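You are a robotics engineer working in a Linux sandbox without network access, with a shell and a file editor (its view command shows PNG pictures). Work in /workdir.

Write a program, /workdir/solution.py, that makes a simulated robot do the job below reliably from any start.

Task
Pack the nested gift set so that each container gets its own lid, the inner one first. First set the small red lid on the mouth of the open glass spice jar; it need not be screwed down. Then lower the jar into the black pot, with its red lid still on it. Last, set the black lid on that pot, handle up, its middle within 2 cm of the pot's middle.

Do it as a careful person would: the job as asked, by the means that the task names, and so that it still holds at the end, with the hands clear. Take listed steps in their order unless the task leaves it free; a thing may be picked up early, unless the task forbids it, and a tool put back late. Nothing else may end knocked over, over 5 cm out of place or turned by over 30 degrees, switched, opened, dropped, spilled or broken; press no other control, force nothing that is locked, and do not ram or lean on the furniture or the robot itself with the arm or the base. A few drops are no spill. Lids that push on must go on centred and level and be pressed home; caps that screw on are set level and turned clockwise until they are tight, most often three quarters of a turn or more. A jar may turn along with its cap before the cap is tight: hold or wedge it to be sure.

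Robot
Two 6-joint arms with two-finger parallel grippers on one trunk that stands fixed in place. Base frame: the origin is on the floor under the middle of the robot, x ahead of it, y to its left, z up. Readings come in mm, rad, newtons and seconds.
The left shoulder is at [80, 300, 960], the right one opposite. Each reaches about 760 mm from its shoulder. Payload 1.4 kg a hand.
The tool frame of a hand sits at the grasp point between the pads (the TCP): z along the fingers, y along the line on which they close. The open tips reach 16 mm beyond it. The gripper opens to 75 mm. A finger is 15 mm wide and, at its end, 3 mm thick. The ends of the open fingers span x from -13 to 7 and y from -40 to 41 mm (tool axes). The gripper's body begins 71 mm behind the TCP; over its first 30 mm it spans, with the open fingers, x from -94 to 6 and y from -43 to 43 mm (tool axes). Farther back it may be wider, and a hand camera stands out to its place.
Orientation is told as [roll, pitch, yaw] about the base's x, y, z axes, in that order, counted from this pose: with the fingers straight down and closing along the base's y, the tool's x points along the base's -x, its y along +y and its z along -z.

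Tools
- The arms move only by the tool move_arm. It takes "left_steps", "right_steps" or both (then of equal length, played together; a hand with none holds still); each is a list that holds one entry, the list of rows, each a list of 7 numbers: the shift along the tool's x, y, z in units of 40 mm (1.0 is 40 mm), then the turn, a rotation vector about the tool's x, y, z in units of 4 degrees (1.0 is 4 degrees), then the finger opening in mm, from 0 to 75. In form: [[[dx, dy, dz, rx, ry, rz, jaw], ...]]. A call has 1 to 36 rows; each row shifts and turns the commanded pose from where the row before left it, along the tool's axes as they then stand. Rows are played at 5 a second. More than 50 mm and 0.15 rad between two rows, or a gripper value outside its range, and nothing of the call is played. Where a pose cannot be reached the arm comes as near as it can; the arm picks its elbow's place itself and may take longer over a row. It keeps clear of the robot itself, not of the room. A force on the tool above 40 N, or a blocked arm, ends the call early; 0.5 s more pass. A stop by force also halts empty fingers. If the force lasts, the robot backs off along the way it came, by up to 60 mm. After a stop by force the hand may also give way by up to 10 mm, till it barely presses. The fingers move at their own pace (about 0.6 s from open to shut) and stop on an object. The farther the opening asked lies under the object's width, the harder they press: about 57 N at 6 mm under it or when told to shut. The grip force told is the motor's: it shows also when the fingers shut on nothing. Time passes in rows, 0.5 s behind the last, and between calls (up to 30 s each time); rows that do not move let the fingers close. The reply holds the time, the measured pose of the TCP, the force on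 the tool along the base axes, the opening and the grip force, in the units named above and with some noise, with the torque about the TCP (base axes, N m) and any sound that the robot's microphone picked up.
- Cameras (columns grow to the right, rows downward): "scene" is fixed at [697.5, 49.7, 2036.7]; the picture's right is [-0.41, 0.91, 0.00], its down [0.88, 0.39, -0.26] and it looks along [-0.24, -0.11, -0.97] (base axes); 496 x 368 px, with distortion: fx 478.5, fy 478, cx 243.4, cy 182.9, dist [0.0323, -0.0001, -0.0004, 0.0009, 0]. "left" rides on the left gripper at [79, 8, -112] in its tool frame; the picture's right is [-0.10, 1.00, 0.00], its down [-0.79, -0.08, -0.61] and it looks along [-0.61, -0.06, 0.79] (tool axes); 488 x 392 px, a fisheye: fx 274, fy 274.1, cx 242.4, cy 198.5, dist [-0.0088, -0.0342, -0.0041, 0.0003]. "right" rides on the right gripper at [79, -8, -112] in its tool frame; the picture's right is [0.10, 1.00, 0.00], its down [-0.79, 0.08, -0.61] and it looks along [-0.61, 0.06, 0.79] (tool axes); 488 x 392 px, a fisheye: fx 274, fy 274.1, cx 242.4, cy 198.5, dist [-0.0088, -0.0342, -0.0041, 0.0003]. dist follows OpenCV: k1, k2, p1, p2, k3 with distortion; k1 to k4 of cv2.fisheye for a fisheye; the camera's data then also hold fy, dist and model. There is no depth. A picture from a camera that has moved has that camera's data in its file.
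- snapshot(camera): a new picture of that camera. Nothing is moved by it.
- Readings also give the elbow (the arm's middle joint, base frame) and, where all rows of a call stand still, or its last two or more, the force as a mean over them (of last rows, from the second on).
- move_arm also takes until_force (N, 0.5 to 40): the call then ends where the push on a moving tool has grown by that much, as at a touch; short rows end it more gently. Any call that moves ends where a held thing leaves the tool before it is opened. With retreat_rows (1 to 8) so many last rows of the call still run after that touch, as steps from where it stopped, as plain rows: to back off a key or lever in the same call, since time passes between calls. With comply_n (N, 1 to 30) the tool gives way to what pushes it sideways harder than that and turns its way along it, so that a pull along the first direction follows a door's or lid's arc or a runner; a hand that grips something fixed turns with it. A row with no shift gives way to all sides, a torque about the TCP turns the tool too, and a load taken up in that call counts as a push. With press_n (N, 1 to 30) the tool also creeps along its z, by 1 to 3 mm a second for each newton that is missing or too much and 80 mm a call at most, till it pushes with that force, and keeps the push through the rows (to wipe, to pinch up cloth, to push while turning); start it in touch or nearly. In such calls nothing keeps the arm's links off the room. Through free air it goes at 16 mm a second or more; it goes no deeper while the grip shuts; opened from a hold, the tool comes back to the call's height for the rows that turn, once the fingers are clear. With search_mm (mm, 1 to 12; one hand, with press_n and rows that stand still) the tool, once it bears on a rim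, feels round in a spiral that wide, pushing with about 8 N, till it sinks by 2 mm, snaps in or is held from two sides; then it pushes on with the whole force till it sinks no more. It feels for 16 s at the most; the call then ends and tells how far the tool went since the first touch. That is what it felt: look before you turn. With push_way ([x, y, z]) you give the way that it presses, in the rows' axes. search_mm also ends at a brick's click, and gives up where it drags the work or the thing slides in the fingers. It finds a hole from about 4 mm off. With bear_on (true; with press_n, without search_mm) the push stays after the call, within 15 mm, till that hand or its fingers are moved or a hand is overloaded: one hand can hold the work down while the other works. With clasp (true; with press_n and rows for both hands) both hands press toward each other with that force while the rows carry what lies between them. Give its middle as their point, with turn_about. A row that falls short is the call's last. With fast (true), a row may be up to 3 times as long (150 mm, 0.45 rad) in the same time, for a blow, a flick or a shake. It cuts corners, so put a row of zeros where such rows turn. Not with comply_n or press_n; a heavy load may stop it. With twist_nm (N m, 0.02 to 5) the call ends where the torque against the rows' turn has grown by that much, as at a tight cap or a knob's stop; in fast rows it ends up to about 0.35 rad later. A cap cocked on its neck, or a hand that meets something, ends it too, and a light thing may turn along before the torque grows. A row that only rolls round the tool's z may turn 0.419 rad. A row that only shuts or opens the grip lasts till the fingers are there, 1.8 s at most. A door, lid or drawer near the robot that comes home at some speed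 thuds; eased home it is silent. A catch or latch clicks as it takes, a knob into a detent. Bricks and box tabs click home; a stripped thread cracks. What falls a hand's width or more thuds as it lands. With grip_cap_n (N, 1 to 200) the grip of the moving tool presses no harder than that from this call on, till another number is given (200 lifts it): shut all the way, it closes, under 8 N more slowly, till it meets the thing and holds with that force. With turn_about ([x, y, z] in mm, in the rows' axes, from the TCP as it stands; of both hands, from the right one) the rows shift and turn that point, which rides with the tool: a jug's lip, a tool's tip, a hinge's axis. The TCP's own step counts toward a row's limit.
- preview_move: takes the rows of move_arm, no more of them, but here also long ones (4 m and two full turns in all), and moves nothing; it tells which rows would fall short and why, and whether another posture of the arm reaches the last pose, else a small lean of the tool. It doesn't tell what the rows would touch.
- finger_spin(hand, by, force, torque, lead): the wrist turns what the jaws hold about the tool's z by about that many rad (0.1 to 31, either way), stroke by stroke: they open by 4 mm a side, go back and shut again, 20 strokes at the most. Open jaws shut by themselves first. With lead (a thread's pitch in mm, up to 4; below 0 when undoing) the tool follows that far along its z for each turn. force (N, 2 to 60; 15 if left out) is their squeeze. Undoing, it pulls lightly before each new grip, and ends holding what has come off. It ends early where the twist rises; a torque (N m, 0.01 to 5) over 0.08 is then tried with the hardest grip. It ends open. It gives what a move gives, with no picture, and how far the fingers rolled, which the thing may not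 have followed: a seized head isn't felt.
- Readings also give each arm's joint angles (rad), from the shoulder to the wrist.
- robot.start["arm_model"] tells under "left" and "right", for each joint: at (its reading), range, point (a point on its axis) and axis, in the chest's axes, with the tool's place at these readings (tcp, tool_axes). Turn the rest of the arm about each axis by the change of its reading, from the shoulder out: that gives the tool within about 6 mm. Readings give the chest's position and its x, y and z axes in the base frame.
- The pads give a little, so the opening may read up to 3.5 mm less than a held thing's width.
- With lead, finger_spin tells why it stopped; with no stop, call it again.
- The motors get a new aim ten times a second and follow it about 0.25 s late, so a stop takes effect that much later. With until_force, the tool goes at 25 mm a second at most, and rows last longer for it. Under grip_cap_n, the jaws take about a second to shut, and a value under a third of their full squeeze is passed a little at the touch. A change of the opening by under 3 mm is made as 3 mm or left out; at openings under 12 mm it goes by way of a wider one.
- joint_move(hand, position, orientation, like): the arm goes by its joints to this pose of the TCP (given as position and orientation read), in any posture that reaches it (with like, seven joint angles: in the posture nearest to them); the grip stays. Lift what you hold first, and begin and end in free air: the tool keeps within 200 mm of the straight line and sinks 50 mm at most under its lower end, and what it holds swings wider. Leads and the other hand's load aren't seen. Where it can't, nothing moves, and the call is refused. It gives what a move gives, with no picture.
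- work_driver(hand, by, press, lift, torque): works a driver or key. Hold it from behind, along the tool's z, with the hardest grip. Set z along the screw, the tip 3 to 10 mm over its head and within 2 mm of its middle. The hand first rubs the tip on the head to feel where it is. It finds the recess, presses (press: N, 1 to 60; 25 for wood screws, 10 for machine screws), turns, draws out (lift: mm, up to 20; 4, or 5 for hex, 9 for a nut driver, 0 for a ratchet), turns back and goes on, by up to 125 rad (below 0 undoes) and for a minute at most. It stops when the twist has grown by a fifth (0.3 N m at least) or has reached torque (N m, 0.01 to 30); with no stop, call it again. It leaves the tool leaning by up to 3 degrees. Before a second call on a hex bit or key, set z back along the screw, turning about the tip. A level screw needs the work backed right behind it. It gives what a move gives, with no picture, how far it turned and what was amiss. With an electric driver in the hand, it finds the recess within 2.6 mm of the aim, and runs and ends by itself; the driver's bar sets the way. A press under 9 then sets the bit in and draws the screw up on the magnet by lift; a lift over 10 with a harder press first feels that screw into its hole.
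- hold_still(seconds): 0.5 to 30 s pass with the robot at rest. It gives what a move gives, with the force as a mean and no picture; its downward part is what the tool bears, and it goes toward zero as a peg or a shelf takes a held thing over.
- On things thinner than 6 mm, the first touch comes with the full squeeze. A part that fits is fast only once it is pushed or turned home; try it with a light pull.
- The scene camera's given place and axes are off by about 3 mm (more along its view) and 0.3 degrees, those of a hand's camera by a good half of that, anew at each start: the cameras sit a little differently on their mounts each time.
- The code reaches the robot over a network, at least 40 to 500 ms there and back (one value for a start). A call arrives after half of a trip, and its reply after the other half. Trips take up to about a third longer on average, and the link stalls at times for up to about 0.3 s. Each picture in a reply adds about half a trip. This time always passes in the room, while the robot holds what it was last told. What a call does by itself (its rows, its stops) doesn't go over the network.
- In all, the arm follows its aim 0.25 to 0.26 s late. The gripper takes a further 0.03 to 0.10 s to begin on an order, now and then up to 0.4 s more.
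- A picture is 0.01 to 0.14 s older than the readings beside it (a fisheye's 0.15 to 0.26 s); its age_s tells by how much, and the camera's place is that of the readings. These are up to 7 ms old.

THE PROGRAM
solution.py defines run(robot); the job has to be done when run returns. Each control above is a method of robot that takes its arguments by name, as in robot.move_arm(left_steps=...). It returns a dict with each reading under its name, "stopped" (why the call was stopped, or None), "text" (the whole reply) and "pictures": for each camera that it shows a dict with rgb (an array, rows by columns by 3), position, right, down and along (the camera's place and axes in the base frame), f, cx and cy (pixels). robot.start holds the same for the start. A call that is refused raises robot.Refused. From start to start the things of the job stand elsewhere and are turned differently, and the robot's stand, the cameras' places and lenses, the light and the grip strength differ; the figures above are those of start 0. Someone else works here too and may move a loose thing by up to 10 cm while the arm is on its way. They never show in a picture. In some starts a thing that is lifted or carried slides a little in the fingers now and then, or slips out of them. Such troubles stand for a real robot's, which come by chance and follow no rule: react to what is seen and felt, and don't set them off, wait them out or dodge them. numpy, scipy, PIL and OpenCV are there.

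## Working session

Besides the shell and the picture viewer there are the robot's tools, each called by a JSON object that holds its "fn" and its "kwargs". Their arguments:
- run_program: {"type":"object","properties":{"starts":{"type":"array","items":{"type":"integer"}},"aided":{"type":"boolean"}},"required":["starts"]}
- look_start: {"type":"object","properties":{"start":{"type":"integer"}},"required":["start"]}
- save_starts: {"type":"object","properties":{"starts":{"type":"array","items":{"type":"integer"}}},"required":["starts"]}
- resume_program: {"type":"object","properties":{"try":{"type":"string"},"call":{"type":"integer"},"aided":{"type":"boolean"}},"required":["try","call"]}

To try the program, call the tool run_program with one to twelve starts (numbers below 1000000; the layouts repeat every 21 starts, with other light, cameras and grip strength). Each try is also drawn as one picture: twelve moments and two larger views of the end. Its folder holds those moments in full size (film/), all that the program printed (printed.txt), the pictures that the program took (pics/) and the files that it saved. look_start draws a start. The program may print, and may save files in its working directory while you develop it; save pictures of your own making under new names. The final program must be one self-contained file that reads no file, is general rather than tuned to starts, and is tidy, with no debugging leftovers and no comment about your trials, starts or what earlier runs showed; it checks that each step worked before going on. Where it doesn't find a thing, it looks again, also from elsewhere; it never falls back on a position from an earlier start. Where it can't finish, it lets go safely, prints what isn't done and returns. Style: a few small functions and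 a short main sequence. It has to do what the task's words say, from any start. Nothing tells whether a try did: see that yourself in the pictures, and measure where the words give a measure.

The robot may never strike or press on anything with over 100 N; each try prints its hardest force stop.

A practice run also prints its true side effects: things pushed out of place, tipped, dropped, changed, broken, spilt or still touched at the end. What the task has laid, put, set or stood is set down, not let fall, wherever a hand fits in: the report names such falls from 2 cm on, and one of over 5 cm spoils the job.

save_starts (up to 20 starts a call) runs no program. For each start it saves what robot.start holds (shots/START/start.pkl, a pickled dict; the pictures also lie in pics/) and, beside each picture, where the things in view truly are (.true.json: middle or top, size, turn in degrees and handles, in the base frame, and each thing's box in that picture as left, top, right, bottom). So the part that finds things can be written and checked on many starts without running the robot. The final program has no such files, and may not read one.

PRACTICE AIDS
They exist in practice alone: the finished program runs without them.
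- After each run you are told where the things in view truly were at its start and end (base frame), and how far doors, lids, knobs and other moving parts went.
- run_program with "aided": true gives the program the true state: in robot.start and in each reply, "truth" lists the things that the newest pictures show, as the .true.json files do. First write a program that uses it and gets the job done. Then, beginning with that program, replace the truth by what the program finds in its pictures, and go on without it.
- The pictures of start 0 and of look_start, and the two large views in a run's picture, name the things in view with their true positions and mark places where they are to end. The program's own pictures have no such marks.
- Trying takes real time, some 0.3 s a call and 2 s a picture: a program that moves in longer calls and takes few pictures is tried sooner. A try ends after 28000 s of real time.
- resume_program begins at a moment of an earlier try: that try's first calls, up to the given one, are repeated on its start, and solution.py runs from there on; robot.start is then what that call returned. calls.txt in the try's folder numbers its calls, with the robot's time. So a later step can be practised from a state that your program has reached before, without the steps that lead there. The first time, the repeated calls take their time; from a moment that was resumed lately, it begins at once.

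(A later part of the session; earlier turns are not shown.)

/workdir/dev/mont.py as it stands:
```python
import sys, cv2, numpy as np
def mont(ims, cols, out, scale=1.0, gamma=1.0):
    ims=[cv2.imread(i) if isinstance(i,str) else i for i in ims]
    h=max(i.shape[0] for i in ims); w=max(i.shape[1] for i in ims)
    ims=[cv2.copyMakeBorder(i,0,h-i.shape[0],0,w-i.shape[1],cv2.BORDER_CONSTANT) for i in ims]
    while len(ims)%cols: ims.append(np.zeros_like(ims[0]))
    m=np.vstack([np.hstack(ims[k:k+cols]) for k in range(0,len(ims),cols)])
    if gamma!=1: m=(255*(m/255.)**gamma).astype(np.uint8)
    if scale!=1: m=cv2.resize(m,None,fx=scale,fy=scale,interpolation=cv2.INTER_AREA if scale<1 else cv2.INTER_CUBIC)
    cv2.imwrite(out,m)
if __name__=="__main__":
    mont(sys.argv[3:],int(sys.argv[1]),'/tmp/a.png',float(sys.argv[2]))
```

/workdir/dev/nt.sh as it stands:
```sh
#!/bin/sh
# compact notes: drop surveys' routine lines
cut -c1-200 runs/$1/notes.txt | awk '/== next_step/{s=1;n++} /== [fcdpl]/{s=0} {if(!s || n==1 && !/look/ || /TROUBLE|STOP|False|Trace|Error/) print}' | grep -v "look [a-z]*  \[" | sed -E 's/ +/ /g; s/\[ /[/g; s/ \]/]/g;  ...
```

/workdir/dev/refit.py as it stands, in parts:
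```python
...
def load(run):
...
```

```bash
cd /workdir && sh dev/nt.sh 013_start11 | cut -c1-190 | head -120
```

```text
[0] == next_step
[9] fit the pot 3 [475.9 -36.1 914.1] moved [5.9 -6.1 0.1] q 0.64 | err [3.9 4.8 0.1] tilt 0
[9] find the pot True [65 95 83] next 1.11
[9] fit the black lid 3 [695.7 279.4 914.] moved [0.7 -0.6 -0.] q 0.74 | err [5.7 5.4 -0.] tilt 0
[9] find the black lid True [90 99 50] next 0.84
[9] fit the red lid 3 [560.3 -313.2 915.3] moved [-4.7 1.8 1.3] lean [6.1 0.3] q 0.54 | err [1.2 6.9 1.3] tilt 0
[9] find the red lid True [98 9 98] next 0.90
[9] fit the jar 2 [693.1 -381.2 913.9] moved [3.1 -1.2 -0.1] q 0.50 | err [1.1 6.8 -0.1] tilt 0
[9] find the jar True [9 34] next 0.23
[9] == fetch_jar
[9] aim the jar [52.6 -7.3] bearing -7.32 (35,) -105.00
[13] fit the jar 1 [694.8 -382.3 913.9] moved [1.7 -1.1 -0.] q 0.86 | err [2.8 5.7 -0.1] tilt 0
[17] settle right [688.5 -381.5 1013.8] [52.6 -7.3] miss [0.4 1. 0.8] [0.1 -0.3 0.2] tilt 52.62 
[18] fit the jar 1 [696.4 -381.9 914.] moved [1.6 0.4 0.] q 0.61 | err [4.4 6.1 -0.] tilt 0
[24] sink right [690.1 -381. 988.8] [52.6 -7.3] miss [-1.1 -0.3 -0.8] [0. 0.5 -0.1] tilt 52.62 -0.80
[25] grip right 0.00 -> 41.90
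[26] fit the jar 1 [696.2 -382.8 914.4] moved [-0.1 -0.9 0.4] q 0.56 | err [4.2 5.2 0.4] tilt 0
[29] settle right [689.5 -382.1 1014.4] [52.5 -7.3] miss [-0.6 -0.3 -2.7] [-0.1 0.4 -0.2] tilt 52.48 
[30] fit the jar 1 [691.1 -382. 942.2] moved [-3.5 0.7 4.1] lean [0.2 -0.] q 0.71 | err [0.2 5.9 2.2] tilt 0
[30] hold [53. 0.2 49.2] -> [53.5 0.4 45.1] 52.48 -> 52.28 w 41.90
[34] settle right [530.4 -426.3 1011.9] [52.3 -15.] miss [-0.1 0. -0.9] [0.3 0.8 0.2] tilt 52.28 
[56] sink right [530.4 -426.3 981.9] [52.3 -15.] miss [3. -0.9 3.9] [-0.1 -1.1 -0.] tilt 52.28 3.88
[57] grip right 65.90 -> 65.90
[64] == cap_jar
[64] aim the red lid [33. -1.7] bearing -1.69 (33,) -90.00
[68] fit the red lid 1 [561.6 -314.1 914.3] moved [0.5 0.6 -0.] lean [5.2 -3.5] q 0.89 | err [2.4 5.3 0.3] tilt 0
[70] settle right [558.9 -314. 959.5] [33. -1.7] miss [0.3 1.3 2.3] [0.1 -0.6 0.] tilt 33.00 
[71] fit the red lid 1 [561.6 -313.7 914.3] moved [-0. 0.4 -0.1] lean [5.2 -3.5] q 0.74 | err [2.4 5.8 0.2] tilt 0
[87] sink right [558.8 -313.6 934.5] [33. -1.7] miss [-0.5 0.3 -1.3] [-0.1 0.1 -0.1] tilt 33.00 -1.28
[88] grip right 0.00 -> 38.10
[89] fit the red lid 1 [562.4 -312.5 913.7] moved [0.8 1.2 -0.6] lean [5.2 -3.5] q 0.66 | err [3.2 5.9 -0.4] tilt 0
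[91] settle right [556.8 -313.6 960.3] [38.2 -1.7] miss [0.1 0.4 -2.8] [-0.2 0.9 -0.2] tilt 38.21 
[92] fit the red lid 1 [564.8 -312.6 936.9] moved [2.9 -0.5 3.4] lean [-3.7 0.2] q 0.98 | err [5.2 6.4 -1.2] tilt 4
[92] hold [7.2 1.2 18.1] -> [5.2 0.8 20.3] 38.21 -> 33.54 w 38.10
[94] settle right [557.9 -313.2 1066.8] [33.5 -1.7] miss [-1.1 1. 2.4] [-0.3 -0.1 -0.1] tilt 33.54 
[96] fit the red lid 1 [463.3 -399.3 1042.9] moved [-0.1 0. 5.9] lean [0.6 -1.4] q 0.77 | err [5.4 6.5 -1.1] tilt 0
[96] hold [5.2 0.8 20.3] -> [5.3 0.8 20.3] 33.54 -> 33.73 w 38.10
[96] fit the jar 1 [541.2 -427.5 913.9] moved [0.5 -0.8 -0.] q 0.75 | err [3.2 5.5 -0.1] tilt 0
[98] settle right [534.4 -426.5 1066.7] [33.7 -14.8] miss [-0.4 2.3 0.8] [-0.1 -0.4 0.1] tilt 33.73 
[99] fit the red lid 1 [540.8 -425.4 1047.9] moved [0.1 0.1 4.1] lean [-0.7 -0.7] q 0.87 | err [5.6 5.5 -2.1] tilt 1
[99] hold [5.3 0.8 20.3] -> [5.3 1. 20.3] 33.73 -> 33.68 w 38.10
[99] fit the jar 1 [541.1 -427.3 913.9] moved [-0.1 0.2 -0.] q 0.41 | err [3.1 5.7 -0.1] tilt 0
[116] sink right [534.3 -426.7 1019.7] [33.7 -14.8] miss [1.4 0.4 12.6] [-0.3 -1.1 0.3] tilt 33.69 12.59
[117] settle right [535.8 -427. 1066.7] [33.7 -14.8] miss [-1.2 0.5 1.] [-0.3 -1. 0.1] tilt 33.68 
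[118] fit the red lid 1 [541.6 -427.4 1047.6] moved [-0.3 -0. 4.2] lean [-1.2 -0.4] q 0.90 | err [5.4 5.5 -2.4] tilt 2
[118] hold [5.3 1. 20.3] -> [5.4 0.8 20.] 33.68 -> 33.65 w 38.10
[118] fit the jar 1 [541.2 -427. 913.9] moved [0.1 0.3 -0.] q 0.43 | err [3.2 6. -0.1] tilt 0
[134] sink right [536.1 -427. 1019.5] [33.7 -14.8] miss [0.2 -0.5 12.5] [-0.2 -0.7 -0.3] tilt 33.66 12.54
[135] settle right [533.2 -426.2 1066.5] [33.7 -14.8] miss [-0.7 -0.6 -0.1] [-0.3 -1. -0.4] tilt 33.65 
[136] fit the red lid 1 [539.2 -428.6 1047.2] moved [0.2 0. 5.9] lean [-1.3 -0.4] q 0.90 | err [5. 6.4 -1.8] tilt 2
[136] hold [5.4 0.8 20.] -> [5.3 0.9 20.1] 33.65 -> 33.63 w 38.10
[136] fit the jar 1 [541.2 -427. 913.9] moved [0. -0. -0.] q 0.47 | err [3.3 6. -0.1] tilt 0
[152] sink right [533. -426.3 1019.6] [33.6 -14.8] miss [-0.3 0.8 12.9] [-0.3 -0.7 0.] tilt 33.64 12.89
[153] settle right [537.4 -427.4 1066.6] [33.6 -14.8] miss [0.3 0.4 1.6] [-0.3 -1.1 0.] tilt 33.63 
[154] fit the red lid 1 [544.7 -429.2 1048.5] moved [0.1 -0. 2.] lean [-1.3 -0.6] q 0.93 | err [5.5 5.7 -1.5] tilt 2
[154] hold [5.3 0.9 20.1] -> [5.3 0.9 20.2] 33.63 -> 33.71 w 38.10
[154] fit the jar 1 [544.8 -428.1 913.9] moved [3.5 -1.1 0.] q 0.36 | err [6.8 4.9 -0.1] tilt 0
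[177] sink right [537.3 -427.4 1019.6] [33.7 -14.8] miss [-1. 0.2 1.1] [-0. -0.3 0.] tilt 33.71 1.14
[178] grip right 62.10 -> 62.10
[185] == pack_jar
[185] aim the jar [33. -14.8] bearing -14.82 (33,) -113.00
[189] fit the jar 1 [541.7 -428. 913.9] moved [0.8 -0.9 -0.] q 0.78 | err [2.7 6. -0.1] tilt 0
[192] settle right [537.5 -426.9 1015.6] [33. -14.8] miss [0.8 1.2 1.5] [-0.1 -0.3 0.1] tilt 33.00 
[193] fit the jar 1 [542.1 -428. 913.9] moved [0.4 -0. -0.] q 0.66 | err [3.1 6. -0.1] tilt 0
[203] sink right [537.9 -426.9 990.6] [33. -14.8] miss [-0.2 -0.3 -0.8] [0.1 0.3 -0.] tilt 33.00 -0.84
[204] grip right 0.00 -> 41.90
[205] fit the jar 1 [542.1 -428.1 914.2] moved [-0. -0.1 0.3] q 0.71 | err [3.1 5.9 0.2] tilt 0
[208] settle right [537. -427. 1017.1] [32.7 -14.8] miss [-0.9 0.3 -1.6] [0.2 0.3 -0.1] tilt 32.73 
[209] fit the jar 1 [540.5 -426.9 941.6] moved [-0.7 0.7 5.] lean [-0.2 -0.8] q 0.69 | err [2.3 5.4 0.6] tilt 0
[209] hold [36.1 0.2 65.9] -> [36.3 0.6 64.6] 32.73 -> 32.57 w 41.90
[213] settle right [536.2 -426.4 1151.] [32.6 -14.8] miss [-0. -0.5 -2.3] [0.2 0.7 0.] tilt 45.58 
[216] settle right [451.1 -52.3 1151.] [32.6 32.4] miss [0.6 -1.6 1.2] [-0.1 0.1 -0.2] tilt 40.64 
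[219] fit the jar 1 [470.1 -46.6 1073.] moved [4.1 2.8 1.5] lean [-6.9 -2.1] q 0.57 | err [8.1 7.5 -3.4] tilt 8
[219] hold [36.3 0.6 64.6] -> [35.4 0.9 71.3] 32.57 -> 33.04 w 41.90
[219] fit the pot 2 [475.7 -36.7 914.] moved [0.3 -0.6 -0.] q 0.62 | err [3.7 4.3 0.] tilt 0
[246] sink right [483.6 -32.8 1019.1] [33. 32.4] miss [-0. -0. 2.2] [0.3 -0.6 0.2] tilt 33.04 2.22
[257] sink right [483.6 -32.8 997.1] [33. 32.4] miss [0.4 0.1 -1.2] [-0.3 0.4 -0.] tilt 33.04 -1.20
[258] grip right 65.90 -> 65.90
[265] == cover_pot
[265] aim the black lid [65.2 -41.9] bearing -1.87 (53.046875, np.int64(111)) -66.00
[269] fit the black lid 1 [698.5 277.2 914.1] moved [2.8 -2.1 0.2] q 0.64 | err [8.5 3.2 0.1] tilt 0
[273] settle left [696.4 279. 1002.4] [65.2 -41.9] miss [-0.9 0.6 -0.9] [-0. -0.1 -0.1] tilt 67.50 
[274] look left MISS [0. 0. 0.] [0. 0. 0.]
[274] fit the black lid 1 [698.5 277.2 914.1] moved [0. 0. 0.] q 0.00 | err [8.5 3.2 0.1] tilt 0
[274] TROUBLE the black lid isn't where it was
[274] == let_go
[274] == let_go
[275] grip left 75.00 -> 75.00
[282] == cover_pot
[282] aim the black lid [64.9 -36.9] bearing -1.87 (54.3359375, np.int64(114)) -66.00
[286] fit the black lid 1 [697.9 277.9 914.1] moved [2.2 -1.4 0.1] q 0.69 | err [7.9 3.9 0.1] tilt 0
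[289] settle left [695.7 279.5 1002.4] [64.9 -36.9] miss [-0.7 0.8 0.5] [0.1 -0.3 -0.] tilt 64.92 
[290] look left MISS [0. 0. 0.] [0. 0. 0.]
[290] fit the black lid 1 [698.3 282.1 914.1] moved [0.4 4.2 0.] q 0.19 | err [8.3 8.1 0.1] tilt 0
[290] TROUBLE the black lid isn't where it was
[290] == let_go
[290] == let_go
[291] grip left 75.00 -> 75.00
[298] == cover_pot
[298] aim the black lid [65.5 -36.9] bearing -1.87 (54.3359375, np.int64(111)) -66.00
[302] fit the black lid 1 [697.3 278.5 914.2] moved [1.6 -0.8 0.1] q 0.82 | err [7.3 4.5 0.2] tilt 0
[305] settle left [695.1 280.1 1002.4] [65.5 -36.9] miss [-0.4 -0.3 0.3] [0.1 -0.3 0.1] tilt 65.48 
[306] look left MISS [0. 0. 0.] [0. 0. 0.]
[306] fit the black lid 1 [695.8 283. 914.2] moved [-1.5 4.5 -0.] q 0.13 | err [5.8 9. 0.2] tilt 0
[306] TROUBLE the black lid isn't where it was
[306] == let_go
[306] == let_go
[307] grip left 75.00 -> 75.00
[314] == cover_pot
[314] aim the black lid [64.9 -36.9] bearing -1.87 (54.3359375, np.int64(111)) -66.00
[318] fit the black lid 1 [698. 278.1 914.1] moved [2.3 -1.3 0.1] q 0.73 | err [8. 4.1 0.1] tilt 0
[320] settle left [695.8 279.7 1002.4] [64.9 -36.9] miss [-2.2 0.6 1.7] [0.1 0.4 -0.3] tilt 64.92 
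[321] look left MISS [0. 0. 0.] [0. 0. 0.]
[321] fit the black lid 1 [698. 278.1 914.1] moved [0. 0. 0.] q 0.00 | err [8. 4.1 0.1] tilt 0
[321] TROUBLE the black lid isn't where it was
[321] == let_go
[321] == let_go
[322] grip left 75.00 -> 75.00
[329] == cover_pot
[329] aim the black lid [65.5 -36.9] bearing -1.87 (54.3359375, np.int64(111)) -66.00
```

```bash
cd /workdir && python dev/pv.py 3 1.0 013_start11 269 274 290 && cat dev/pv.py && cat dev/refit.py && cat dev/lg.py
```

```text
import pickle,sys,numpy as np; sys.path.insert(0,'dev')
from mont import mont
ims=[]
for a in sys.argv[3:]:
    if 'start' in a: L,F=pickle.load(open(f'runs/{a}/log.pkl','rb')); continue
    for c,p in L[int(a)][1]['pictures'].items():
        im=p['rgb'][...,::-1]; ims.append(np.ascontiguousarray(im if c=='scene' else im[::-1,::-1]))
mont(ims,int(sys.argv[1]),'/tmp/a.png',float(sys.argv[2]),0.75)
import pickle,sys,time,glob
exec(open('dev/main.py').read())
np.set_printoptions(precision=1,suppress=True,linewidth=200)
def load(run):
    L,F=pickle.load(open(f'runs/{run}/log.pkl','rb')); cache={}; out=[]
    snaps=[i for i,(t,r) in enumerate(L) if t=='snap']
    for call,name,vs,place,axes,k,r,T in F:
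        views=[]
        for c,p,R in vs:
            best=None
            for i in [i for i in snaps if c-2<=i<=c]:
                pic=list(L[i][1]['pictures'].values())[0]; d=np.linalg.norm(np.array(pic['position'])-p)
                if best is None or d<=best[0]: best=d,i,pic
            _,i,pic=best
            if i not in cache: cache[i]=View(pic); cache[i].rgb=pic['rgb']
            v=cache[i]; v.p,v.R=p,R; views.append(v)
        t=None if T is None else np.array(T['centre'])
        out.append(dict(call=call,name=name,views=views,place=place,axes=axes,k=k,r=r,T=T,t=t))
    return out
def overlay(v,thing,place,axes,w=90):
    im=cv2.resize((255*(v.rgb[...,::-1]/255)**.75).astype(np.uint8),None,fx=3,fy=3,interpolation=cv2.INTER_CUBIC)
    pts,n,e,g=edges(v,thing,place,axes,2.5); px=v.project(place+pts@axes.T)
    for p,q,ok in zip(px,e,g):
        cv2.circle(im,tuple(np.round((p+.5)*48-8).astype(int)),16,(0,255,0),-1,shift=4)
        if ok: cv2.circle(im,tuple(np.round((q+.5)*48-8).astype(int)),16,(255,255,0),-1,shift=4)
    c=((px.min(0)+px.max(0))/2*3).astype(int); im=cv2.copyMakeBorder(im,3*w,3*w,3*w,3*w,0); im=im[c[1]:c[1]+6*w,c[0]:c[0]+6*w]
    return np.ascontiguousarray(im[::-1,::-1] if v.fisheye else im)
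import pickle,sys,numpy as np
np.set_printoptions(precision=1,suppress=True,linewidth=200)
L,F=pickle.load(open(f'runs/{sys.argv[1]}/log.pkl','rb')); side=sys.argv[2]
for a,b in zip(sys.argv[3::2],sys.argv[4::2]):
  for i in range(int(a),int(b)+1):
    tag,r=L[i]
    if tag=='snap': print(i,'snap',list(r['pictures']),[(t['name'],t['centre'],t['tilt']) for t in r.get('truth',[]) if 'tilt' in t]); continue
    print(i,round(r['clock'],1),np.array(r[side+'_position']),np.degrees(r[side+'_orientation']),np.array(r[side+'_contact_force']),r[side+'_gripper_width'],r[side+'_gripper_force'],r['stopped'] or '',[l for l in r['text'].split('\n') if 'sound' in l.lower() or 'hear' in l.lower()] or '')
```

View /tmp/a.png

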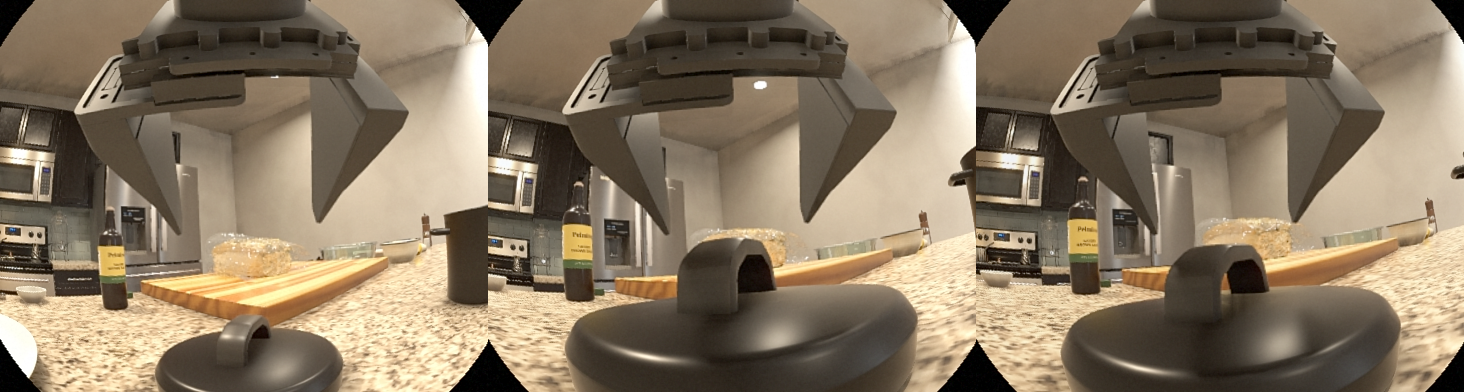

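```bash
cd /workdir && sh dev/nt.sh 013_start19 | cut -c1-190 | awk '/== draw_pot/{p=1} p' | head -42; echo; sh dev/nt.sh 013_start13 | cut -c1-190 | grep -v "^\[9\]" | head -70
```

```text
[77] == draw_pot
[83] look right MISS [0. 0. 0.] [0. 0. 0.]
[83] fit the pot 3 [618.4 31.7 913.9] moved [-0.7 0.2 0.] q 0.55 | err [2.4 -1.4 -0.1] tilt 0
[86] settle right [652.5 -40. 1078.3] [64.6 30.7] miss [-0.5 0.2 -2.3] [-0.1 0. 0.1] tilt 64.65 
[90] sink right [652.5 -40. 1053.3] [64.6 30.7] miss [-0.2 0.1 0.] [-0. 0.9 -0.1] tilt 64.65 0.02
[91] grip right 0.00 -> 6.60
[97] settle right [616.3 -61.4 1070.3] [64.6 30.7] miss [-5.9 -2.3 -12.3] [-2.1 4.3 0.2] tilt 64.65 
[98] grip right 30.60 -> 30.40
[105] == pack_jar
[105] aim the jar [45.5 -4.7] bearing -4.67 (45.46875,) -118.00
[109] fit the jar 1 [564.3 -341.6 913.9] moved [0.6 -0.3 -0.] q 0.78 | err [0.3 -1.6 -0.1] tilt 0
[112] settle right [558.6 -341.1 1014.5] [45.5 -4.7] miss [-0.8 1. -0.3] [0.1 0.3 0.3] tilt 45.47 
[113] fit the jar 1 [565.1 -342. 913.9] moved [0.8 -0.4 0.] q 0.80 | err [1.1 -2. -0.1] tilt 0
[126] sink right [559.4 -341.5 989.5] [45.5 -4.7] miss [0.4 0.5 0.9] [0.1 -0.2 0.] tilt 45.47 0.87
[127] grip right 0.00 -> 42.10
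[128] fit the jar 1 [565.5 -342.3 914.2] moved [0.4 -0.4 0.3] q 0.64 | err [1.5 -1.3 0.2] tilt 1
[131] settle right [560.5 -341.4 1017.5] [45.9 -4.7] miss [-0.3 -0.1 2.1] [0.1 0.6 -0.] tilt 45.89 
[132] fit the jar 1 [559.5 -342.7 947.6] moved [-4.6 -0.2 5.7] lean [0.9 -0.2] q 0.83 | err [-3.7 -1.9 3.5] tilt 1
[132] hold [50.5 -0.5 56.] -> [51.1 -1.1 50.1] 45.89 -> 46.19 w 42.10
[133] settle right [558.9 -341.6 1148.6] [46.2 -4.7] miss [-1.2 0.4 2.2] [-0. 0.2 -0.] tilt 48.24 
[135] settle right [554.6 -11. 1148.4] [46.2 30.2] miss [-1.5 -2.3 0.] [-0.6 0.7 -0.6] tilt 59.88 
[138] look right MISS [0. 0. 0.] [0. 0. 0.]
[138] fit the jar 1 [569.1 -5.2 1078.2] moved [0.8 0.9 5.4] lean [-11. -6.7] q 0.78 | err [-5.5 -2. 2.] tilt 13
[138] hold [51.1 -1.1 50.1] -> [51. -0.7 51.4] 46.19 -> 46.06 w 42.10
[138] fit the pot 2 [576.6 0.5 913.7] moved [-0.9 -0.6 -0.1] q 0.71 | err [1.6 -1.5 -0.3] tilt 0
[164] sink right [590.4 9.3 1012.1] [46.1 30.2] miss [-1.9 -0.8 10.5] [0.6 -1. 0.1] tilt 48.81 10.46
[164] TROUBLE the jar doesn't get down into the pot
[164] == let_go
[166] settle right [592.8 11. 1154.4] [46.1 30.2] miss [0.8 -1.1 0.1] [0. 0. -0.2] tilt 68.71 
[227] sink right [564. -341.5 984.6] [46.1 -4.7] miss [1.9 -0.5 4.9] [-0.2 -1.5 0.1] tilt 46.06 4.86
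[228] grip right 65.70 -> 65.90
[229] == let_go
[235] == pack_jar
[235] aim the jar [45.9 -4.8] bearing -4.83 (45.9140625,) -118.00
[239] fit the jar 1 [571.9 -343.6 913.9] moved [1.1 -0.2 -0.] q 0.78 | err [-0.1 -2.6 -0.1] tilt 0
[242] settle right [566.2 -343.1 1014.5] [45.9 -4.8] miss [-0.1 1.6 0.7] [0.2 0. 0.5] tilt 45.91 
[243] fit the jar 1 [572.7 -343.8 914.] moved [0.7 -0.3 0.] q 0.80 | err [0.7 -2.8 -0.] tilt 0
[257] sink right [566.9 -343.3 989.5] [45.9 -4.8] miss [-0. -0.5 0.9] [0. 0.1 -0.1] tilt 45.91 0.94
[258] grip right 0.00 -> 41.70
[259] fit the jar 1 [573.8 -344.9 914.1] moved [1.1 -1. 0.2] q 0.61 | err [1.8 -0.9 0.1] tilt 2
[263] settle right [567.3 -344.4 1018.4] [45.9 -4.8] miss [-0.7 -0.3 -1.1] [0.2 1. -0.] tilt 45.94 
[264] fit the jar 1 [566. -342.9 945.] moved [-5.5 0.9 6.5] lean [1.1 -1.8] q 0.83 | err [-4. -1.5 3.9] tilt 2

[0] == next_step
[13] fit the jar 1 [690.3 -124.9 913.8] moved [3.5 0.7 0.] q 0.83 | err [-2.7 1.1 -0.2] tilt 0
[17] settle right [684.9 -129.5 1012.6] [62.1 40.5] miss [-0.2 -0.1 0.3] [-0.1 -0.2 0.2] tilt 62.07 
[18] fit the jar 1 [689.7 -124.1 913.9] moved [-0.6 0.8 0.] q 0.71 | err [-3.3 1.9 -0.1] tilt 0
[25] sink right [684.3 -128.7 987.6] [62.1 40.5] miss [0.4 -0.5 -1.3] [-0. 0.7 -0.] tilt 62.07 -1.27
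[26] grip right 0.00 -> 41.80
[27] fit the jar 1 [689.8 -124.7 914.4] moved [0.1 -0.6 0.6] q 0.69 | err [-3.2 1.3 0.4] tilt 0
[30] settle right [684.1 -128. 1013.5] [61.8 40.5] miss [0. -0.2 0.4] [-0.1 0.7 -0.1] tilt 62.22 
[31] fit the jar 1 [686.9 -127.7 944.4] moved [-3. -2.7 1.] lean [-0.4 -1.4] q 0.86 | err [-6.5 -1.9 1.4] tilt 0
[31] hold [59.6 -1.2 39.3] -> [60.6 -1.2 35.3] 61.78 -> 60.39 w 41.80
[35] settle right [484.3 -543.5 1012.1] [60.4 -30.] miss [0.8 -0.5 -0.9] [0.5 0.8 -0.1] tilt 60.39 
[57] sink right [484.3 -543.5 982.1] [60.4 -30.] miss [1.9 -1.2 3.7] [-0.5 -0.8 0.] tilt 60.39 3.68
[58] grip right 65.80 -> 65.90
[65] == cap_jar
[65] aim the red lid [33. 8.7] bearing 3.72 (33,) -90.00
[69] fit the red lid 1 [503.9 -270.6 914.1] moved [-0.2 0.5 0.] lean [4.5 11.1] q 0.90 | err [-5.4 1.1 -0.1] tilt 0
[72] settle right [501.2 -271. 959.3] [33. 8.7] miss [-0.2 -0.5 0.6] [0.2 -0.2 0.2] tilt 33.00 
[73] fit the red lid 1 [503.2 -271.2 914.1] moved [-0.6 -0.6 -0.] lean [4.5 11.1] q 0.48 | err [-6.1 0.5 -0.1] tilt 0
[88] sink right [500.5 -271.6 934.3] [33. 8.7] miss [0.2 0.2 -0.5] [-0.2 0.1 -0.1] tilt 33.00 -0.50
[89] grip right 0.00 -> 37.70
[90] fit the red lid 1 [504.8 -273.9 913.6] moved [1.6 -2.6 -0.5] lean [4.5 11.1] q 0.54 | err [-5.4 0.9 -0.6] tilt 1
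[92] settle right [498.9 -271.6 961.4] [39.1 8.7] miss [-0.2 -0.2 -2.2] [-0.5 0.7 0.] tilt 39.11 
[93] fit the red lid 1 [507. -270.3 938.] moved [2.9 2. 1.6] lean [-4.4 0.4] q 1.00 | err [-2.7 0.7 -1.1] tilt 5
[93] hold [8.2 -3.1 18.8] -> [5.9 -1.6 21.1] 39.11 -> 33.85 w 37.70
[95] settle right [500. -269.8 1067.8] [33.9 8.7] miss [-1.3 0. 1.5] [-0.1 -0.2 0.1] tilt 33.85 
[97] fit the red lid 1 [423.3 -504.4 1049.4] moved [-0.9 0.8 6.5] lean [0.4 -0.4] q 0.87 | err [-5.7 0.5 0.4] tilt 1
[97] hold [5.9 -1.6 21.1] -> [6.5 -1.3 20.] 33.85 -> 34.31 w 37.70
[97] fit the jar 1 [492.3 -548. 914.] moved [0.6 -2. -0.] q 0.78 | err [-5.7 -1. -0.] tilt 0
[99] settle right [487.8 -544. 1067.2] [34.3 -29.7] miss [-0.1 1.2 -0.3] [-0. 0.2 0.1] tilt 34.74 
[100] fit the red lid 1 [493.5 -547.7 1048.6] moved [0.2 -0.3 5.8] lean [-0.5 0.6] q 0.91 | err [-5.6 -0.6 2.6] tilt 1
[100] hold [6.5 -1.3 20.] -> [6.4 -1.4 20.4] 34.31 -> 34.02 w 37.70
[100] fit the jar 1 [492.5 -548.6 914.] moved [0.2 -0.6 -0.] q 0.59 | err [-5.6 -1.6 -0.] tilt 0
[120] sink right [487.7 -543.8 1020.4] [34. -29.7] miss [-0.9 0.5 4.8] [-0.1 -0.2 -0.1] tilt 34.06 4.80
[121] grip right 61.70 -> 61.40
[128] == pack_jar
[128] aim the jar [33. -29.8] bearing -29.79 (33,) 113.00
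[132] fit the jar 1 [491.5 -548.7 914.] moved [0.5 -2. -0.] q 0.86 | err [-5.5 -0.7 -0.] tilt 0
[134] settle right [487.7 -546.5 1015.7] [33. -29.8] miss [0.2 0.8 1.4] [-0. -0.2 0.3] tilt 33.00 
[135] fit the jar 1 [491.2 -548.9 914.] moved [-0.3 -0.2 -0.] q 0.74 | err [-5.8 -0.9 -0.] tilt 0
[144] sink right [487.4 -546.7 990.7] [33. -29.8] miss [0. -0.1 0.3] [0.1 0.2 -0.1] tilt 33.00 0.30
[145] grip right 0.00 -> 41.80
[146] fit the jar 1 [491.1 -549.7 913.9] moved [-0.1 -0.8 -0.] lean [-0. -0.1] q 0.80 | err [-5.9 -0.7 -0.1] tilt 0
[149] settle right [487.8 -546.3 1018.5] [32.9 -29.8] miss [-0.6 0.1 -0.5] [0.3 0.3 -0.] tilt 32.88 
[150] fit the jar 1 [489.8 -548.5 941.9] moved [-0. 0.6 4.2] lean [-0.2 -1.2] q 0.89 | err [-6.4 -0.5 -0.1] tilt 1
[150] hold [37.8 -1.3 66.8] -> [38. -0.8 66.5] 32.88 -> 32.93 w 41.80
[153] settle right [486.5 -545.7 1153.4] [32.9 -29.8] miss [-1. 0.6 1.5] [0.2 0.4 -0.1] tilt 49.42 
[156] settle right [416. -125.7 1153.6] [32.9 26.] miss [0.2 -0.1 1.] [0.1 0. 0.] tilt 34.26 
[159] fit the jar 1 [424.2 -124.5 1078.3] moved [0.8 0.5 2.5] lean [-0.6 -0.8] q 0.74 | err [-2.3 0.8 -1.7] tilt 2
[159] hold [38. -0.8 66.5] -> [38. -0.7 68.2] 32.93 -> 33.49 w 41.80
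[159] fit the pot 2 [445.2 -114.2 914.1] moved [2.4 -0.6 -0.] q 0.58 | err [-2.9 0.7 0.1] tilt 0
[187] sink right [455.7 -108.4 1018.] [33.5 26.] miss [0.3 0.1 -2.7] [0.1 -0.2 0.1] tilt 33.49 -2.73
[197] sink right [455.7 -108.4 996.] [33.5 26.] miss [2. 0.9 1.4] [0.4 -0.8 0.1] tilt 33.49 1.43
[198] grip right 65.80 -> 65.90
[205] == cover_pot
[205] aim the black lid [57.3 -19.2] bearing -9.20 (57.34375, np.int64(162)) 161.00
[209] fit the black lid 1 [504. 228. 914.1] moved [0.2 -0.1 0.2] q 0.86 | err [-2.9 2.1 0.1] tilt 0
[212] settle left [501.7 228.9 1002.7] [57.3 -19.2] miss [0.6 0.9 1.9] [0.2 -0.1 -0.3] tilt 57.34 
[213] fit the black lid 1 [504.3 227.9 914.4] moved [0.3 -0.1 0.4] q 0.75 | err [-2.7 1.9 0.4] tilt 0
[229] sink left [501.9 228.7 978.] [57.3 -19.2] miss [0.2 -0. -1.] [0. 0.2 0.1] tilt 57.34 -1.00
[230] grip left 0.00 -> 11.80
[231] fit the black lid 1 [503.9 227.8 915.2] moved [-0.4 -0.1 0.8] q 0.39 | err [-3.1 1.8 1.2] tilt 0
[236] settle left [503.2 227.8 1004.2] [57.3 -19.2] miss [-0.9 0.9 -1.7] [0.3 1.3 0.] tilt 57.32 
[237] fit the black lid 1 [501.1 227.9 934.4] moved [-0.6 -1.7 7.1] lean [5.3 0.5] q 0.33 | err [-1.6 0.2 -3.8] tilt 2
[237] hold [50.5 0.7 34.2] -> [54.6 -1.1 36.9] 57.32 -> 60.65 w 11.80
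[240] settle left [496.3 230.7 1152.6] [60.7 -19.2] miss [-1.7 0.2 1.5] [0.3 -0.3 0.1] tilt 60.65 
[241] settle left [441.9 -109.7 1152.7] [60.7 -47.1] miss [1.4 1.8 -0.7] [-0.2 0.2 0.] tilt 60.65 
[243] fit the black lid 2 [446.3 -113.2 1077.6] moved [0.3 -0.4 9.3] lean [-1. 4.] q 0.46 | err [-2.3 3.2 1.5] tilt 5
[243] hold [54.6 -1.1 36.9] -> [61.9 -1.1 41.6] 60.65 -> 57.02 w 11.50
[243] fit the pot 2 [445.2 -114. 914.] moved [0.4 0.5 -0.1] q 0.36 | err [-2.8 1. -0.] tilt 0
[258] sink left [444.8 -112.8 1118.7] [57. -47.1] miss [-0.6 0.9 7.8] [-0.4 -0.4 0.1] tilt 57.45 7.84
```

```bash
cd /workdir && cat > dev/sk.py <<'E'
# per-step descent of each sink in a run
import pickle,sys,re,numpy as np
np.set_printoptions(precision=1,suppress=True,linewidth=220)
for run in sys.argv[1:]:
    L,F=pickle.load(open(f'runs/{run}/log.pkl','rb')); prev=0
    for l in open(f'runs/{run}/notes.txt'):
        m=re.match(r'\[(\d+)\]',l)
        if not m: continue
        i=int(m.group(1))
        if ' sink ' in l:
            side=l.split()[2]; z=np.array([L[k][1][side+'_position'][2] for k in range(prev,i+1)]); fz=np.array([L[k][1][side+'_contact_force'][2] for k in range(prev,i+1)])
            print(run[4:],i,'left',l.split()[-1],'dz',' '.join(f'{d:.1f}' for d in -np.diff(z)),'| fz',' '.join(f'{d:.0f}' for d in fz[[0,len(fz)//2,-4,-3,-2,-1]]))
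        prev=i
E
python dev/sk.py 013_start19 013_start13 013_start11 | cut -c1-330
```

```text
Traceback (most recent call last):
  File "/workdir/dev/sk.py", line 11, in <module>
    side=l.split()[2]; z=np.array([L[k][1][side+'_position'][2] for k in range(prev,i+1)]); fz=np.array([L[k][1][side+'_contact_force'][2] for k in range(prev,i+1)])
                                   ~~~~~~~^^^^^^^^^^^^^^^^^^
KeyError: 'right_position'
```

```bash
cd /workdir && sed -i 's/side=l.split()\[2\]; z=np.array(\[L\[k\]\[1\]\[side+._position.\]\[2\] for k in range(prev,i+1)\]); fz=np.array(\[L\[k\]\[1\]\[side+._contact_force.\]\[2\] for k in range(prev,i+1)\])/side=l.split()[2]; ks=[k for k in range(prev-4,i+1) if L[k][0]!="snap"]; ks=[k for k in ks if k>prev] if 0 else [max(k for k in ks if k<=prev)]+[k for k in ks if k>prev]; z=np.array([L[k][1][side+"_position"][2] for k in ks]); fz=np.array([L[k][1][side+"_contact_force"][2] for k in ks])/' dev/sk.py && python dev/sk.py 013_start19 013_start13 013_start11 | cut -c1-330
```

```text
start19 32 left 0.60 dz -0.1 0.1 0.2 2.9 2.6 3.4 0.7 0.1 3.1 1.0 2.2 2.6 1.0 4.9 0.8 | fz -1 3 2 1 -1 2
start19 69 left 1.53 dz 9.2 3.6 1.9 3.5 1.4 2.5 1.8 2.5 1.4 1.7 2.7 0.8 1.7 0.6 0.1 0.9 1.7 1.0 2.4 2.4 1.7 1.1 -0.0 0.3 -0.2 | fz -7 2 5 6 2 -3
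start19 90 left 0.02 dz 4.6 6.6 5.6 5.9 | fz 2 3 2 3 5 -2
start19 126 left 0.87 dz -2.4 2.5 5.8 2.4 1.3 2.6 0.3 4.0 1.4 3.9 0.2 0.2 1.6 | fz -2 3 -1 1 1 3
start19 164 left 10.46 dz 4.5 2.1 12.5 7.2 4.4 3.0 8.6 0.7 0.5 2.8 6.9 8.0 0.7 6.1 5.7 3.9 6.9 12.2 7.5 9.6 1.6 5.9 6.2 -1.5 -2.2 2.8 | fz -8 2 -6 -1 -4 0
start19 227 left 4.86 dz 4.8 -0.8 -1.9 -1.0 2.5 1.8 3.9 3.8 4.4 14.7 -1.1 3.9 3.1 2.6 2.9 3.3 3.3 3.1 3.1 3.0 3.0 3.0 3.2 3.2 0.8 -0.1 4.8 7.8 2.2 2.0 3.1 3.1 3.5 3.4 1.9 3.1 2.5 2.8 3.0 1.6 4.6 3.0 2.6 3.1 2.0 3.1 3.0 4.4 -0.4 2.3 3.6 3.4 2.4 4.2 1.9 2.9 1.7 1.8 0.1 0.3 -0.2 | fz 7 1 0 0 3 2
start19 257 left 0.94 dz -0.5 -0.1 3.0 1.1 1.0 2.9 3.1 1.6 3.0 1.8 0.8 1.7 2.6 2.8 | fz -4 -0 2 3 2 2
start19 277 left 103.90 dz 16.2 4.5 2.4 10.7 -0.2 -1.5 2.5 | fz -10 5 5 -6 -4 -7
start19 342 left 5.03 dz 6.7 0.8 2.4 2.2 4.0 3.0 1.1 16.9 -0.7 -3.3 7.8 6.5 1.8 3.5 3.5 3.5 2.8 1.9 3.3 2.5 3.9 2.9 2.0 2.7 2.6 3.9 2.8 2.8 2.9 2.5 3.8 1.8 3.2 3.7 3.5 2.0 4.0 2.5 4.4 3.1 1.6 4.1 2.4 2.2 2.4 1.6 2.6 3.0 5.8 0.7 3.8 2.3 4.9 1.9 2.4 1.8 0.3 0.2 0.5 | fz 5 2 0 1 3 0
start19 369 left -0.38 dz 3.0 -2.1 3.7 1.5 4.4 0.3 4.7 1.7 3.7 1.0 3.8 | fz -4 2 3 2 1 1
start19 398 left 63.09 dz -0.8 6.2 11.6 -1.2 3.7 5.9 1.7 12.3 0.6 17.2 1.9 3.1 11.4 0.5 -1.0 0.9 | fz -6 -5 2 -5 3 -7
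start19 415 left 137.12 dz -4.7 -1.6 0.4 3.3 5.9 10.4 9.1 -2.4 3.0 9.6 -0.8 3.5 -2.7 | fz -4 -8 5 6 -8 -1
start13 25 left -1.27 dz 0.3 -0.4 2.0 11.8 4.3 2.3 3.4 | fz 2 4 4 0 1 0
start13 57 left 3.68 dz 0.2 2.0 1.1 -0.3 1.9 2.4 -0.4 1.0 0.8 2.6 -0.1 1.4 2.1 2.6 0.6 1.3 2.6 2.0 1.1 0.2 0.2 -0.0 | fz -1 1 -1 1 2 1
start13 88 left -0.50 dz -0.1 1.3 -0.0 2.8 1.6 3.1 -0.1 1.6 2.8 1.8 1.9 2.4 3.3 1.3 2.2 | fz -3 3 2 -2 2 0
start13 120 left 4.80 dz 3.2 4.6 4.3 6.2 1.2 2.2 2.4 0.2 3.4 2.0 1.7 3.1 1.4 2.5 2.1 2.0 0.8 0.3 0.2 0.1 | fz 4 5 5 4 -2 2
start13 144 left 0.30 dz -0.1 5.3 2.4 3.2 0.5 8.1 1.8 2.5 2.1 | fz -5 2 3 2 2 2
start13 187 left -2.73 dz 9.5 6.6 6.5 5.1 5.3 4.6 5.9 5.2 4.8 5.5 4.5 4.5 6.2 5.2 4.5 6.1 4.3 3.7 4.5 4.7 4.8 -0.1 2.2 9.3 1.2 5.4 4.9 6.2 | fz 3 -3 0 1 1 1
start13 197 left 1.43 dz 4.1 1.1 1.5 3.2 2.7 1.1 3.4 0.8 -0.1 -0.0 | fz 1 0 0 -2 5 2
start13 229 left -1.00 dz -1.0 1.9 2.0 3.4 1.4 -0.1 1.8 1.3 0.8 2.3 3.5 1.0 2.3 1.2 2.0 2.9 | fz 0 0 2 3 2 2
start13 258 left 7.84 dz 0.2 0.4 3.9 4.1 0.5 0.5 1.5 3.0 2.7 1.0 3.8 3.5 -0.0 0.3 0.4 | fz -14 4 -1 3 2 -0
start11 24 left -0.80 dz 10.8 4.2 3.5 0.5 -0.4 4.7 | fz 2 2 2 1 2 1
start11 56 left 3.88 dz -1.5 2.2 2.4 2.0 0.7 0.7 2.3 2.7 0.1 0.9 0.2 3.7 0.6 -0.0 1.5 0.9 0.4 1.5 3.5 0.5 -0.5 0.1 | fz -2 1 1 1 2 2
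start11 87 left -1.28 dz 1.3 3.3 0.5 2.0 0.1 1.5 1.3 2.2 2.1 1.8 1.4 3.0 4.1 0.7 -0.0 4.4 | fz -2 1 2 2 2 1
start11 116 left 12.59 dz 1.4 8.6 2.5 3.7 0.7 3.2 2.5 2.0 1.5 1.3 2.7 1.9 1.1 1.7 0.1 0.1 0.1 | fz -4 5 4 4 4 6
start11 134 left 12.54 dz 1.7 1.0 1.0 5.3 2.4 7.2 4.4 1.2 2.3 2.2 1.2 2.6 2.1 -0.0 0.3 0.2 | fz -6 3 3 2 3 -1
start11 152 left 12.89 dz 1.6 3.1 2.9 7.0 2.0 3.4 1.6 2.5 2.0 2.6 -0.1 2.6 2.6 -0.1 0.7 -0.1 | fz -8 2 4 1 4 -5
start11 177 left 1.14 dz 2.1 -0.1 5.6 4.9 4.9 4.1 1.7 2.4 2.0 1.4 1.8 0.9 3.5 1.1 -0.1 4.4 1.8 3.2 -0.0 1.2 0.6 0.1 -0.0 | fz -4 3 4 3 5 6
start11 203 left -0.84 dz 3.6 3.3 2.5 0.8 5.5 4.5 2.2 1.8 0.5 3.0 | fz -4 3 2 2 2 2
start11 246 left 2.22 dz 1.9 3.5 2.9 6.7 2.8 5.1 6.0 3.1 13.2 -0.5 15.3 0.6 7.1 2.2 9.5 3.7 4.1 7.1 3.8 4.7 5.4 4.7 4.3 1.0 6.9 1.6 3.6 | fz 0 1 5 0 0 1
start11 257 left -1.20 dz 1.7 0.4 3.9 -0.0 0.5 5.5 -0.1 1.1 2.0 6.0 4.7 | fz 1 -6 1 1 3 1
```

```bash
cd /workdir && python dev/lg.py 013_start19 right 90 98 136 138 156 166 230 234 | cut -c1-250; ls runs/013_start19 runs/013_start19/film; ls dev
```

```text
90 105.4 [ 650.2  -37.5 1062. ] [  4.9 -65.2  25.5] [-2.8 -1.1 -2.3] 34.7 0.1  
91 106.5 [ 648.8  -34.2 1062.6] [  5.6 -65.3  25.1] [ 1.2  0.5 -1. ] 6.6 57.7  
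92 110.5 [ 618.6  -55.9 1064.2] [  5.6 -66.5  23.3] [9.6 4.6 0.4] 6.6 58.0  
93 112.0 [ 614.2  -59.6 1062.8] [  5.6 -65.1  23.5] [ 2.7  3.  -3.3] 6.6 58.2  
94 113.6 [ 610.8  -62.1 1062.8] [  5.2 -63.8  23.9] [-0.9  1.  -5.7] 6.6 57.8  
95 115.1 [ 606.9  -64.  1063.7] [  4.8 -62.1  24.8] [-1.1  0.6 -5.9] 6.6 57.4  
96 116.7 [ 607.5  -62.  1065.1] [  4.1 -61.5  26.1] [ -7.1  -0.9 -10. ] 6.6 57.7  
97 118.2 [ 608.7  -61.2 1066.4] [  4.1 -61.3  26.4] [ 0.6  0.8 -3.8] 6.6 58.1  
98 119.4 [ 618.1  -55.3 1093.2] [  3.6 -66.6  27.7] [ 1.5  1.4 -1.8] 30.4 0.0  
136 snap ['scene'] [('lid', [555.0, -15.0, 1171.0], 13), ('paprika jar', [565.0, -9.0, 1124.0], 13), ('black pot', [575.0, 2.0, 983.0], 0), ('black pot lid', [539.0, 325.0, 949.0], 0)]
137 snap ['left'] [('lid', [555.0, -14.0, 1171.0], 13), ('paprika jar', [565.0, -9.0, 1125.0], 13), ('black pot', [575.0, 2.0, 983.0], 0), ('black pot lid', [539.0, 325.0, 949.0], 0)]
138 snap ['right'] [('lid', [555.0, -14.0, 1171.0], 13), ('paprika jar', [565.0, -9.0, 1125.0], 13), ('black pot', [575.0, 2.0, 983.0], 0), ('black pot lid', [539.0, 325.0, 949.0], 0)]
156 190.7 [ 578.7    7.7 1062.6] [  2.7 -52.4  26.9] [10.3  6.2  3.1] 42.1 57.8  
157 191.7 [ 579.9    6.6 1055.1] [  2.8 -51.8  26.7] [7.  4.3 3.3] 42.1 57.5  
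158 192.6 [ 580.8    7.1 1045.5] [  2.7 -51.2  26.8] [6.8 5.6 2.3] 42.1 57.5  
159 193.5 [ 581.7    7.9 1043.9] [  2.7 -51.4  26.8] [-4.5 -2.1 -4.6] 42.1 57.9  
160 194.5 [ 582.8    9.7 1038. ] [  2.7 -51.3  26.9] [6.9 5.3 1.9] 42.1 57.5  
161 195.9 [ 583.3    9.5 1031.8] [  2.7 -51.   26.9] [-9.7 -5.7 -6.3] 42.1 58.0  
162 196.9 [ 584.4   10.  1033.3] [  2.7 -51.4  26.8] [ 0.6  0.3 -0.8] 42.1 57.5  
163 197.8 [ 586.3   10.8 1035.5] [  2.8 -51.7  26.8] [-7.7 -4.4 -3.7] 42.1 58.2  
164 198.8 [ 587.9   12.2 1032.7] [  2.7 -51.6  26.9] [0.8 0.1 0.5] 42.1 57.5  
165 202.6 [ 592.5   15.3 1154.1] [  5.5 -69.4  24.3] [11.9  6.4  5.5] 42.1 57.9  
166 203.9 [ 591.2   12.6 1166.2] [  6.1 -70.3  23.6] [11.7  6.5  6.6] 42.1 58.0  
230 274.9 [ 531.8 -338.4 1149.9] [  2.5 -48.1  -8. ] [-9.   1.5 -7.6] 74.9 0.1  
231 277.5 [ 302.6 -301.1 1178.8] [  1.4 -40.2   4.8] [ 1.  -1.5  2.2] 74.9 0.0  
232 278.4 [ 302.6 -300.8 1178.6] [  1.5 -40.2   4.8] [ 2.3 -0.8  2.7] 74.9 0.0  
233 snap ['scene'] [('lid', [572.0, -341.0, 1011.0], 0), ('paprika jar', [572.0, -341.0, 964.0], 0), ('black pot', [575.0, 2.0, 983.0], 0), ('black pot lid', [539.0, 325.0, 949.0], 0)]
234 snap ['left'] [('lid', [572.0, -341.0, 1011.0], 0), ('paprika jar', [572.0, -341.0, 964.0], 0), ('black pot', [575.0, 2.0, 983.0], 0), ('black pot lid', [539.0, 325.0, 949.0], 0)]
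runs/013_start19:
calls.txt
film
film.png
log.pkl
notes.txt
pics
printed.txt
solution.py

runs/013_start19/film:
00_0s.png
01_33s.png
02_60s.png
03_95s.png
04_128s.png
05_159s.png
06_213s.png
07_264s.png
08_368s.png
09_488s.png
10_511s.png
11_519s.png
base.py
core.py
e1.py
e2.py
e3.py
e4.py
e5.py
e6.py
e7.py
e8.py
ecommon.py
fit.py
kin0.py
lg.py
main.py
mont.py
nt.sh
pv.py
rec.py
refit.py
replay.py
sk.py
t1.py
t10.py
t11.py
t2.py
t3.py
t4.py
t5.py
t6.py
t7.py
t8.py
t9.py
vis.py
```

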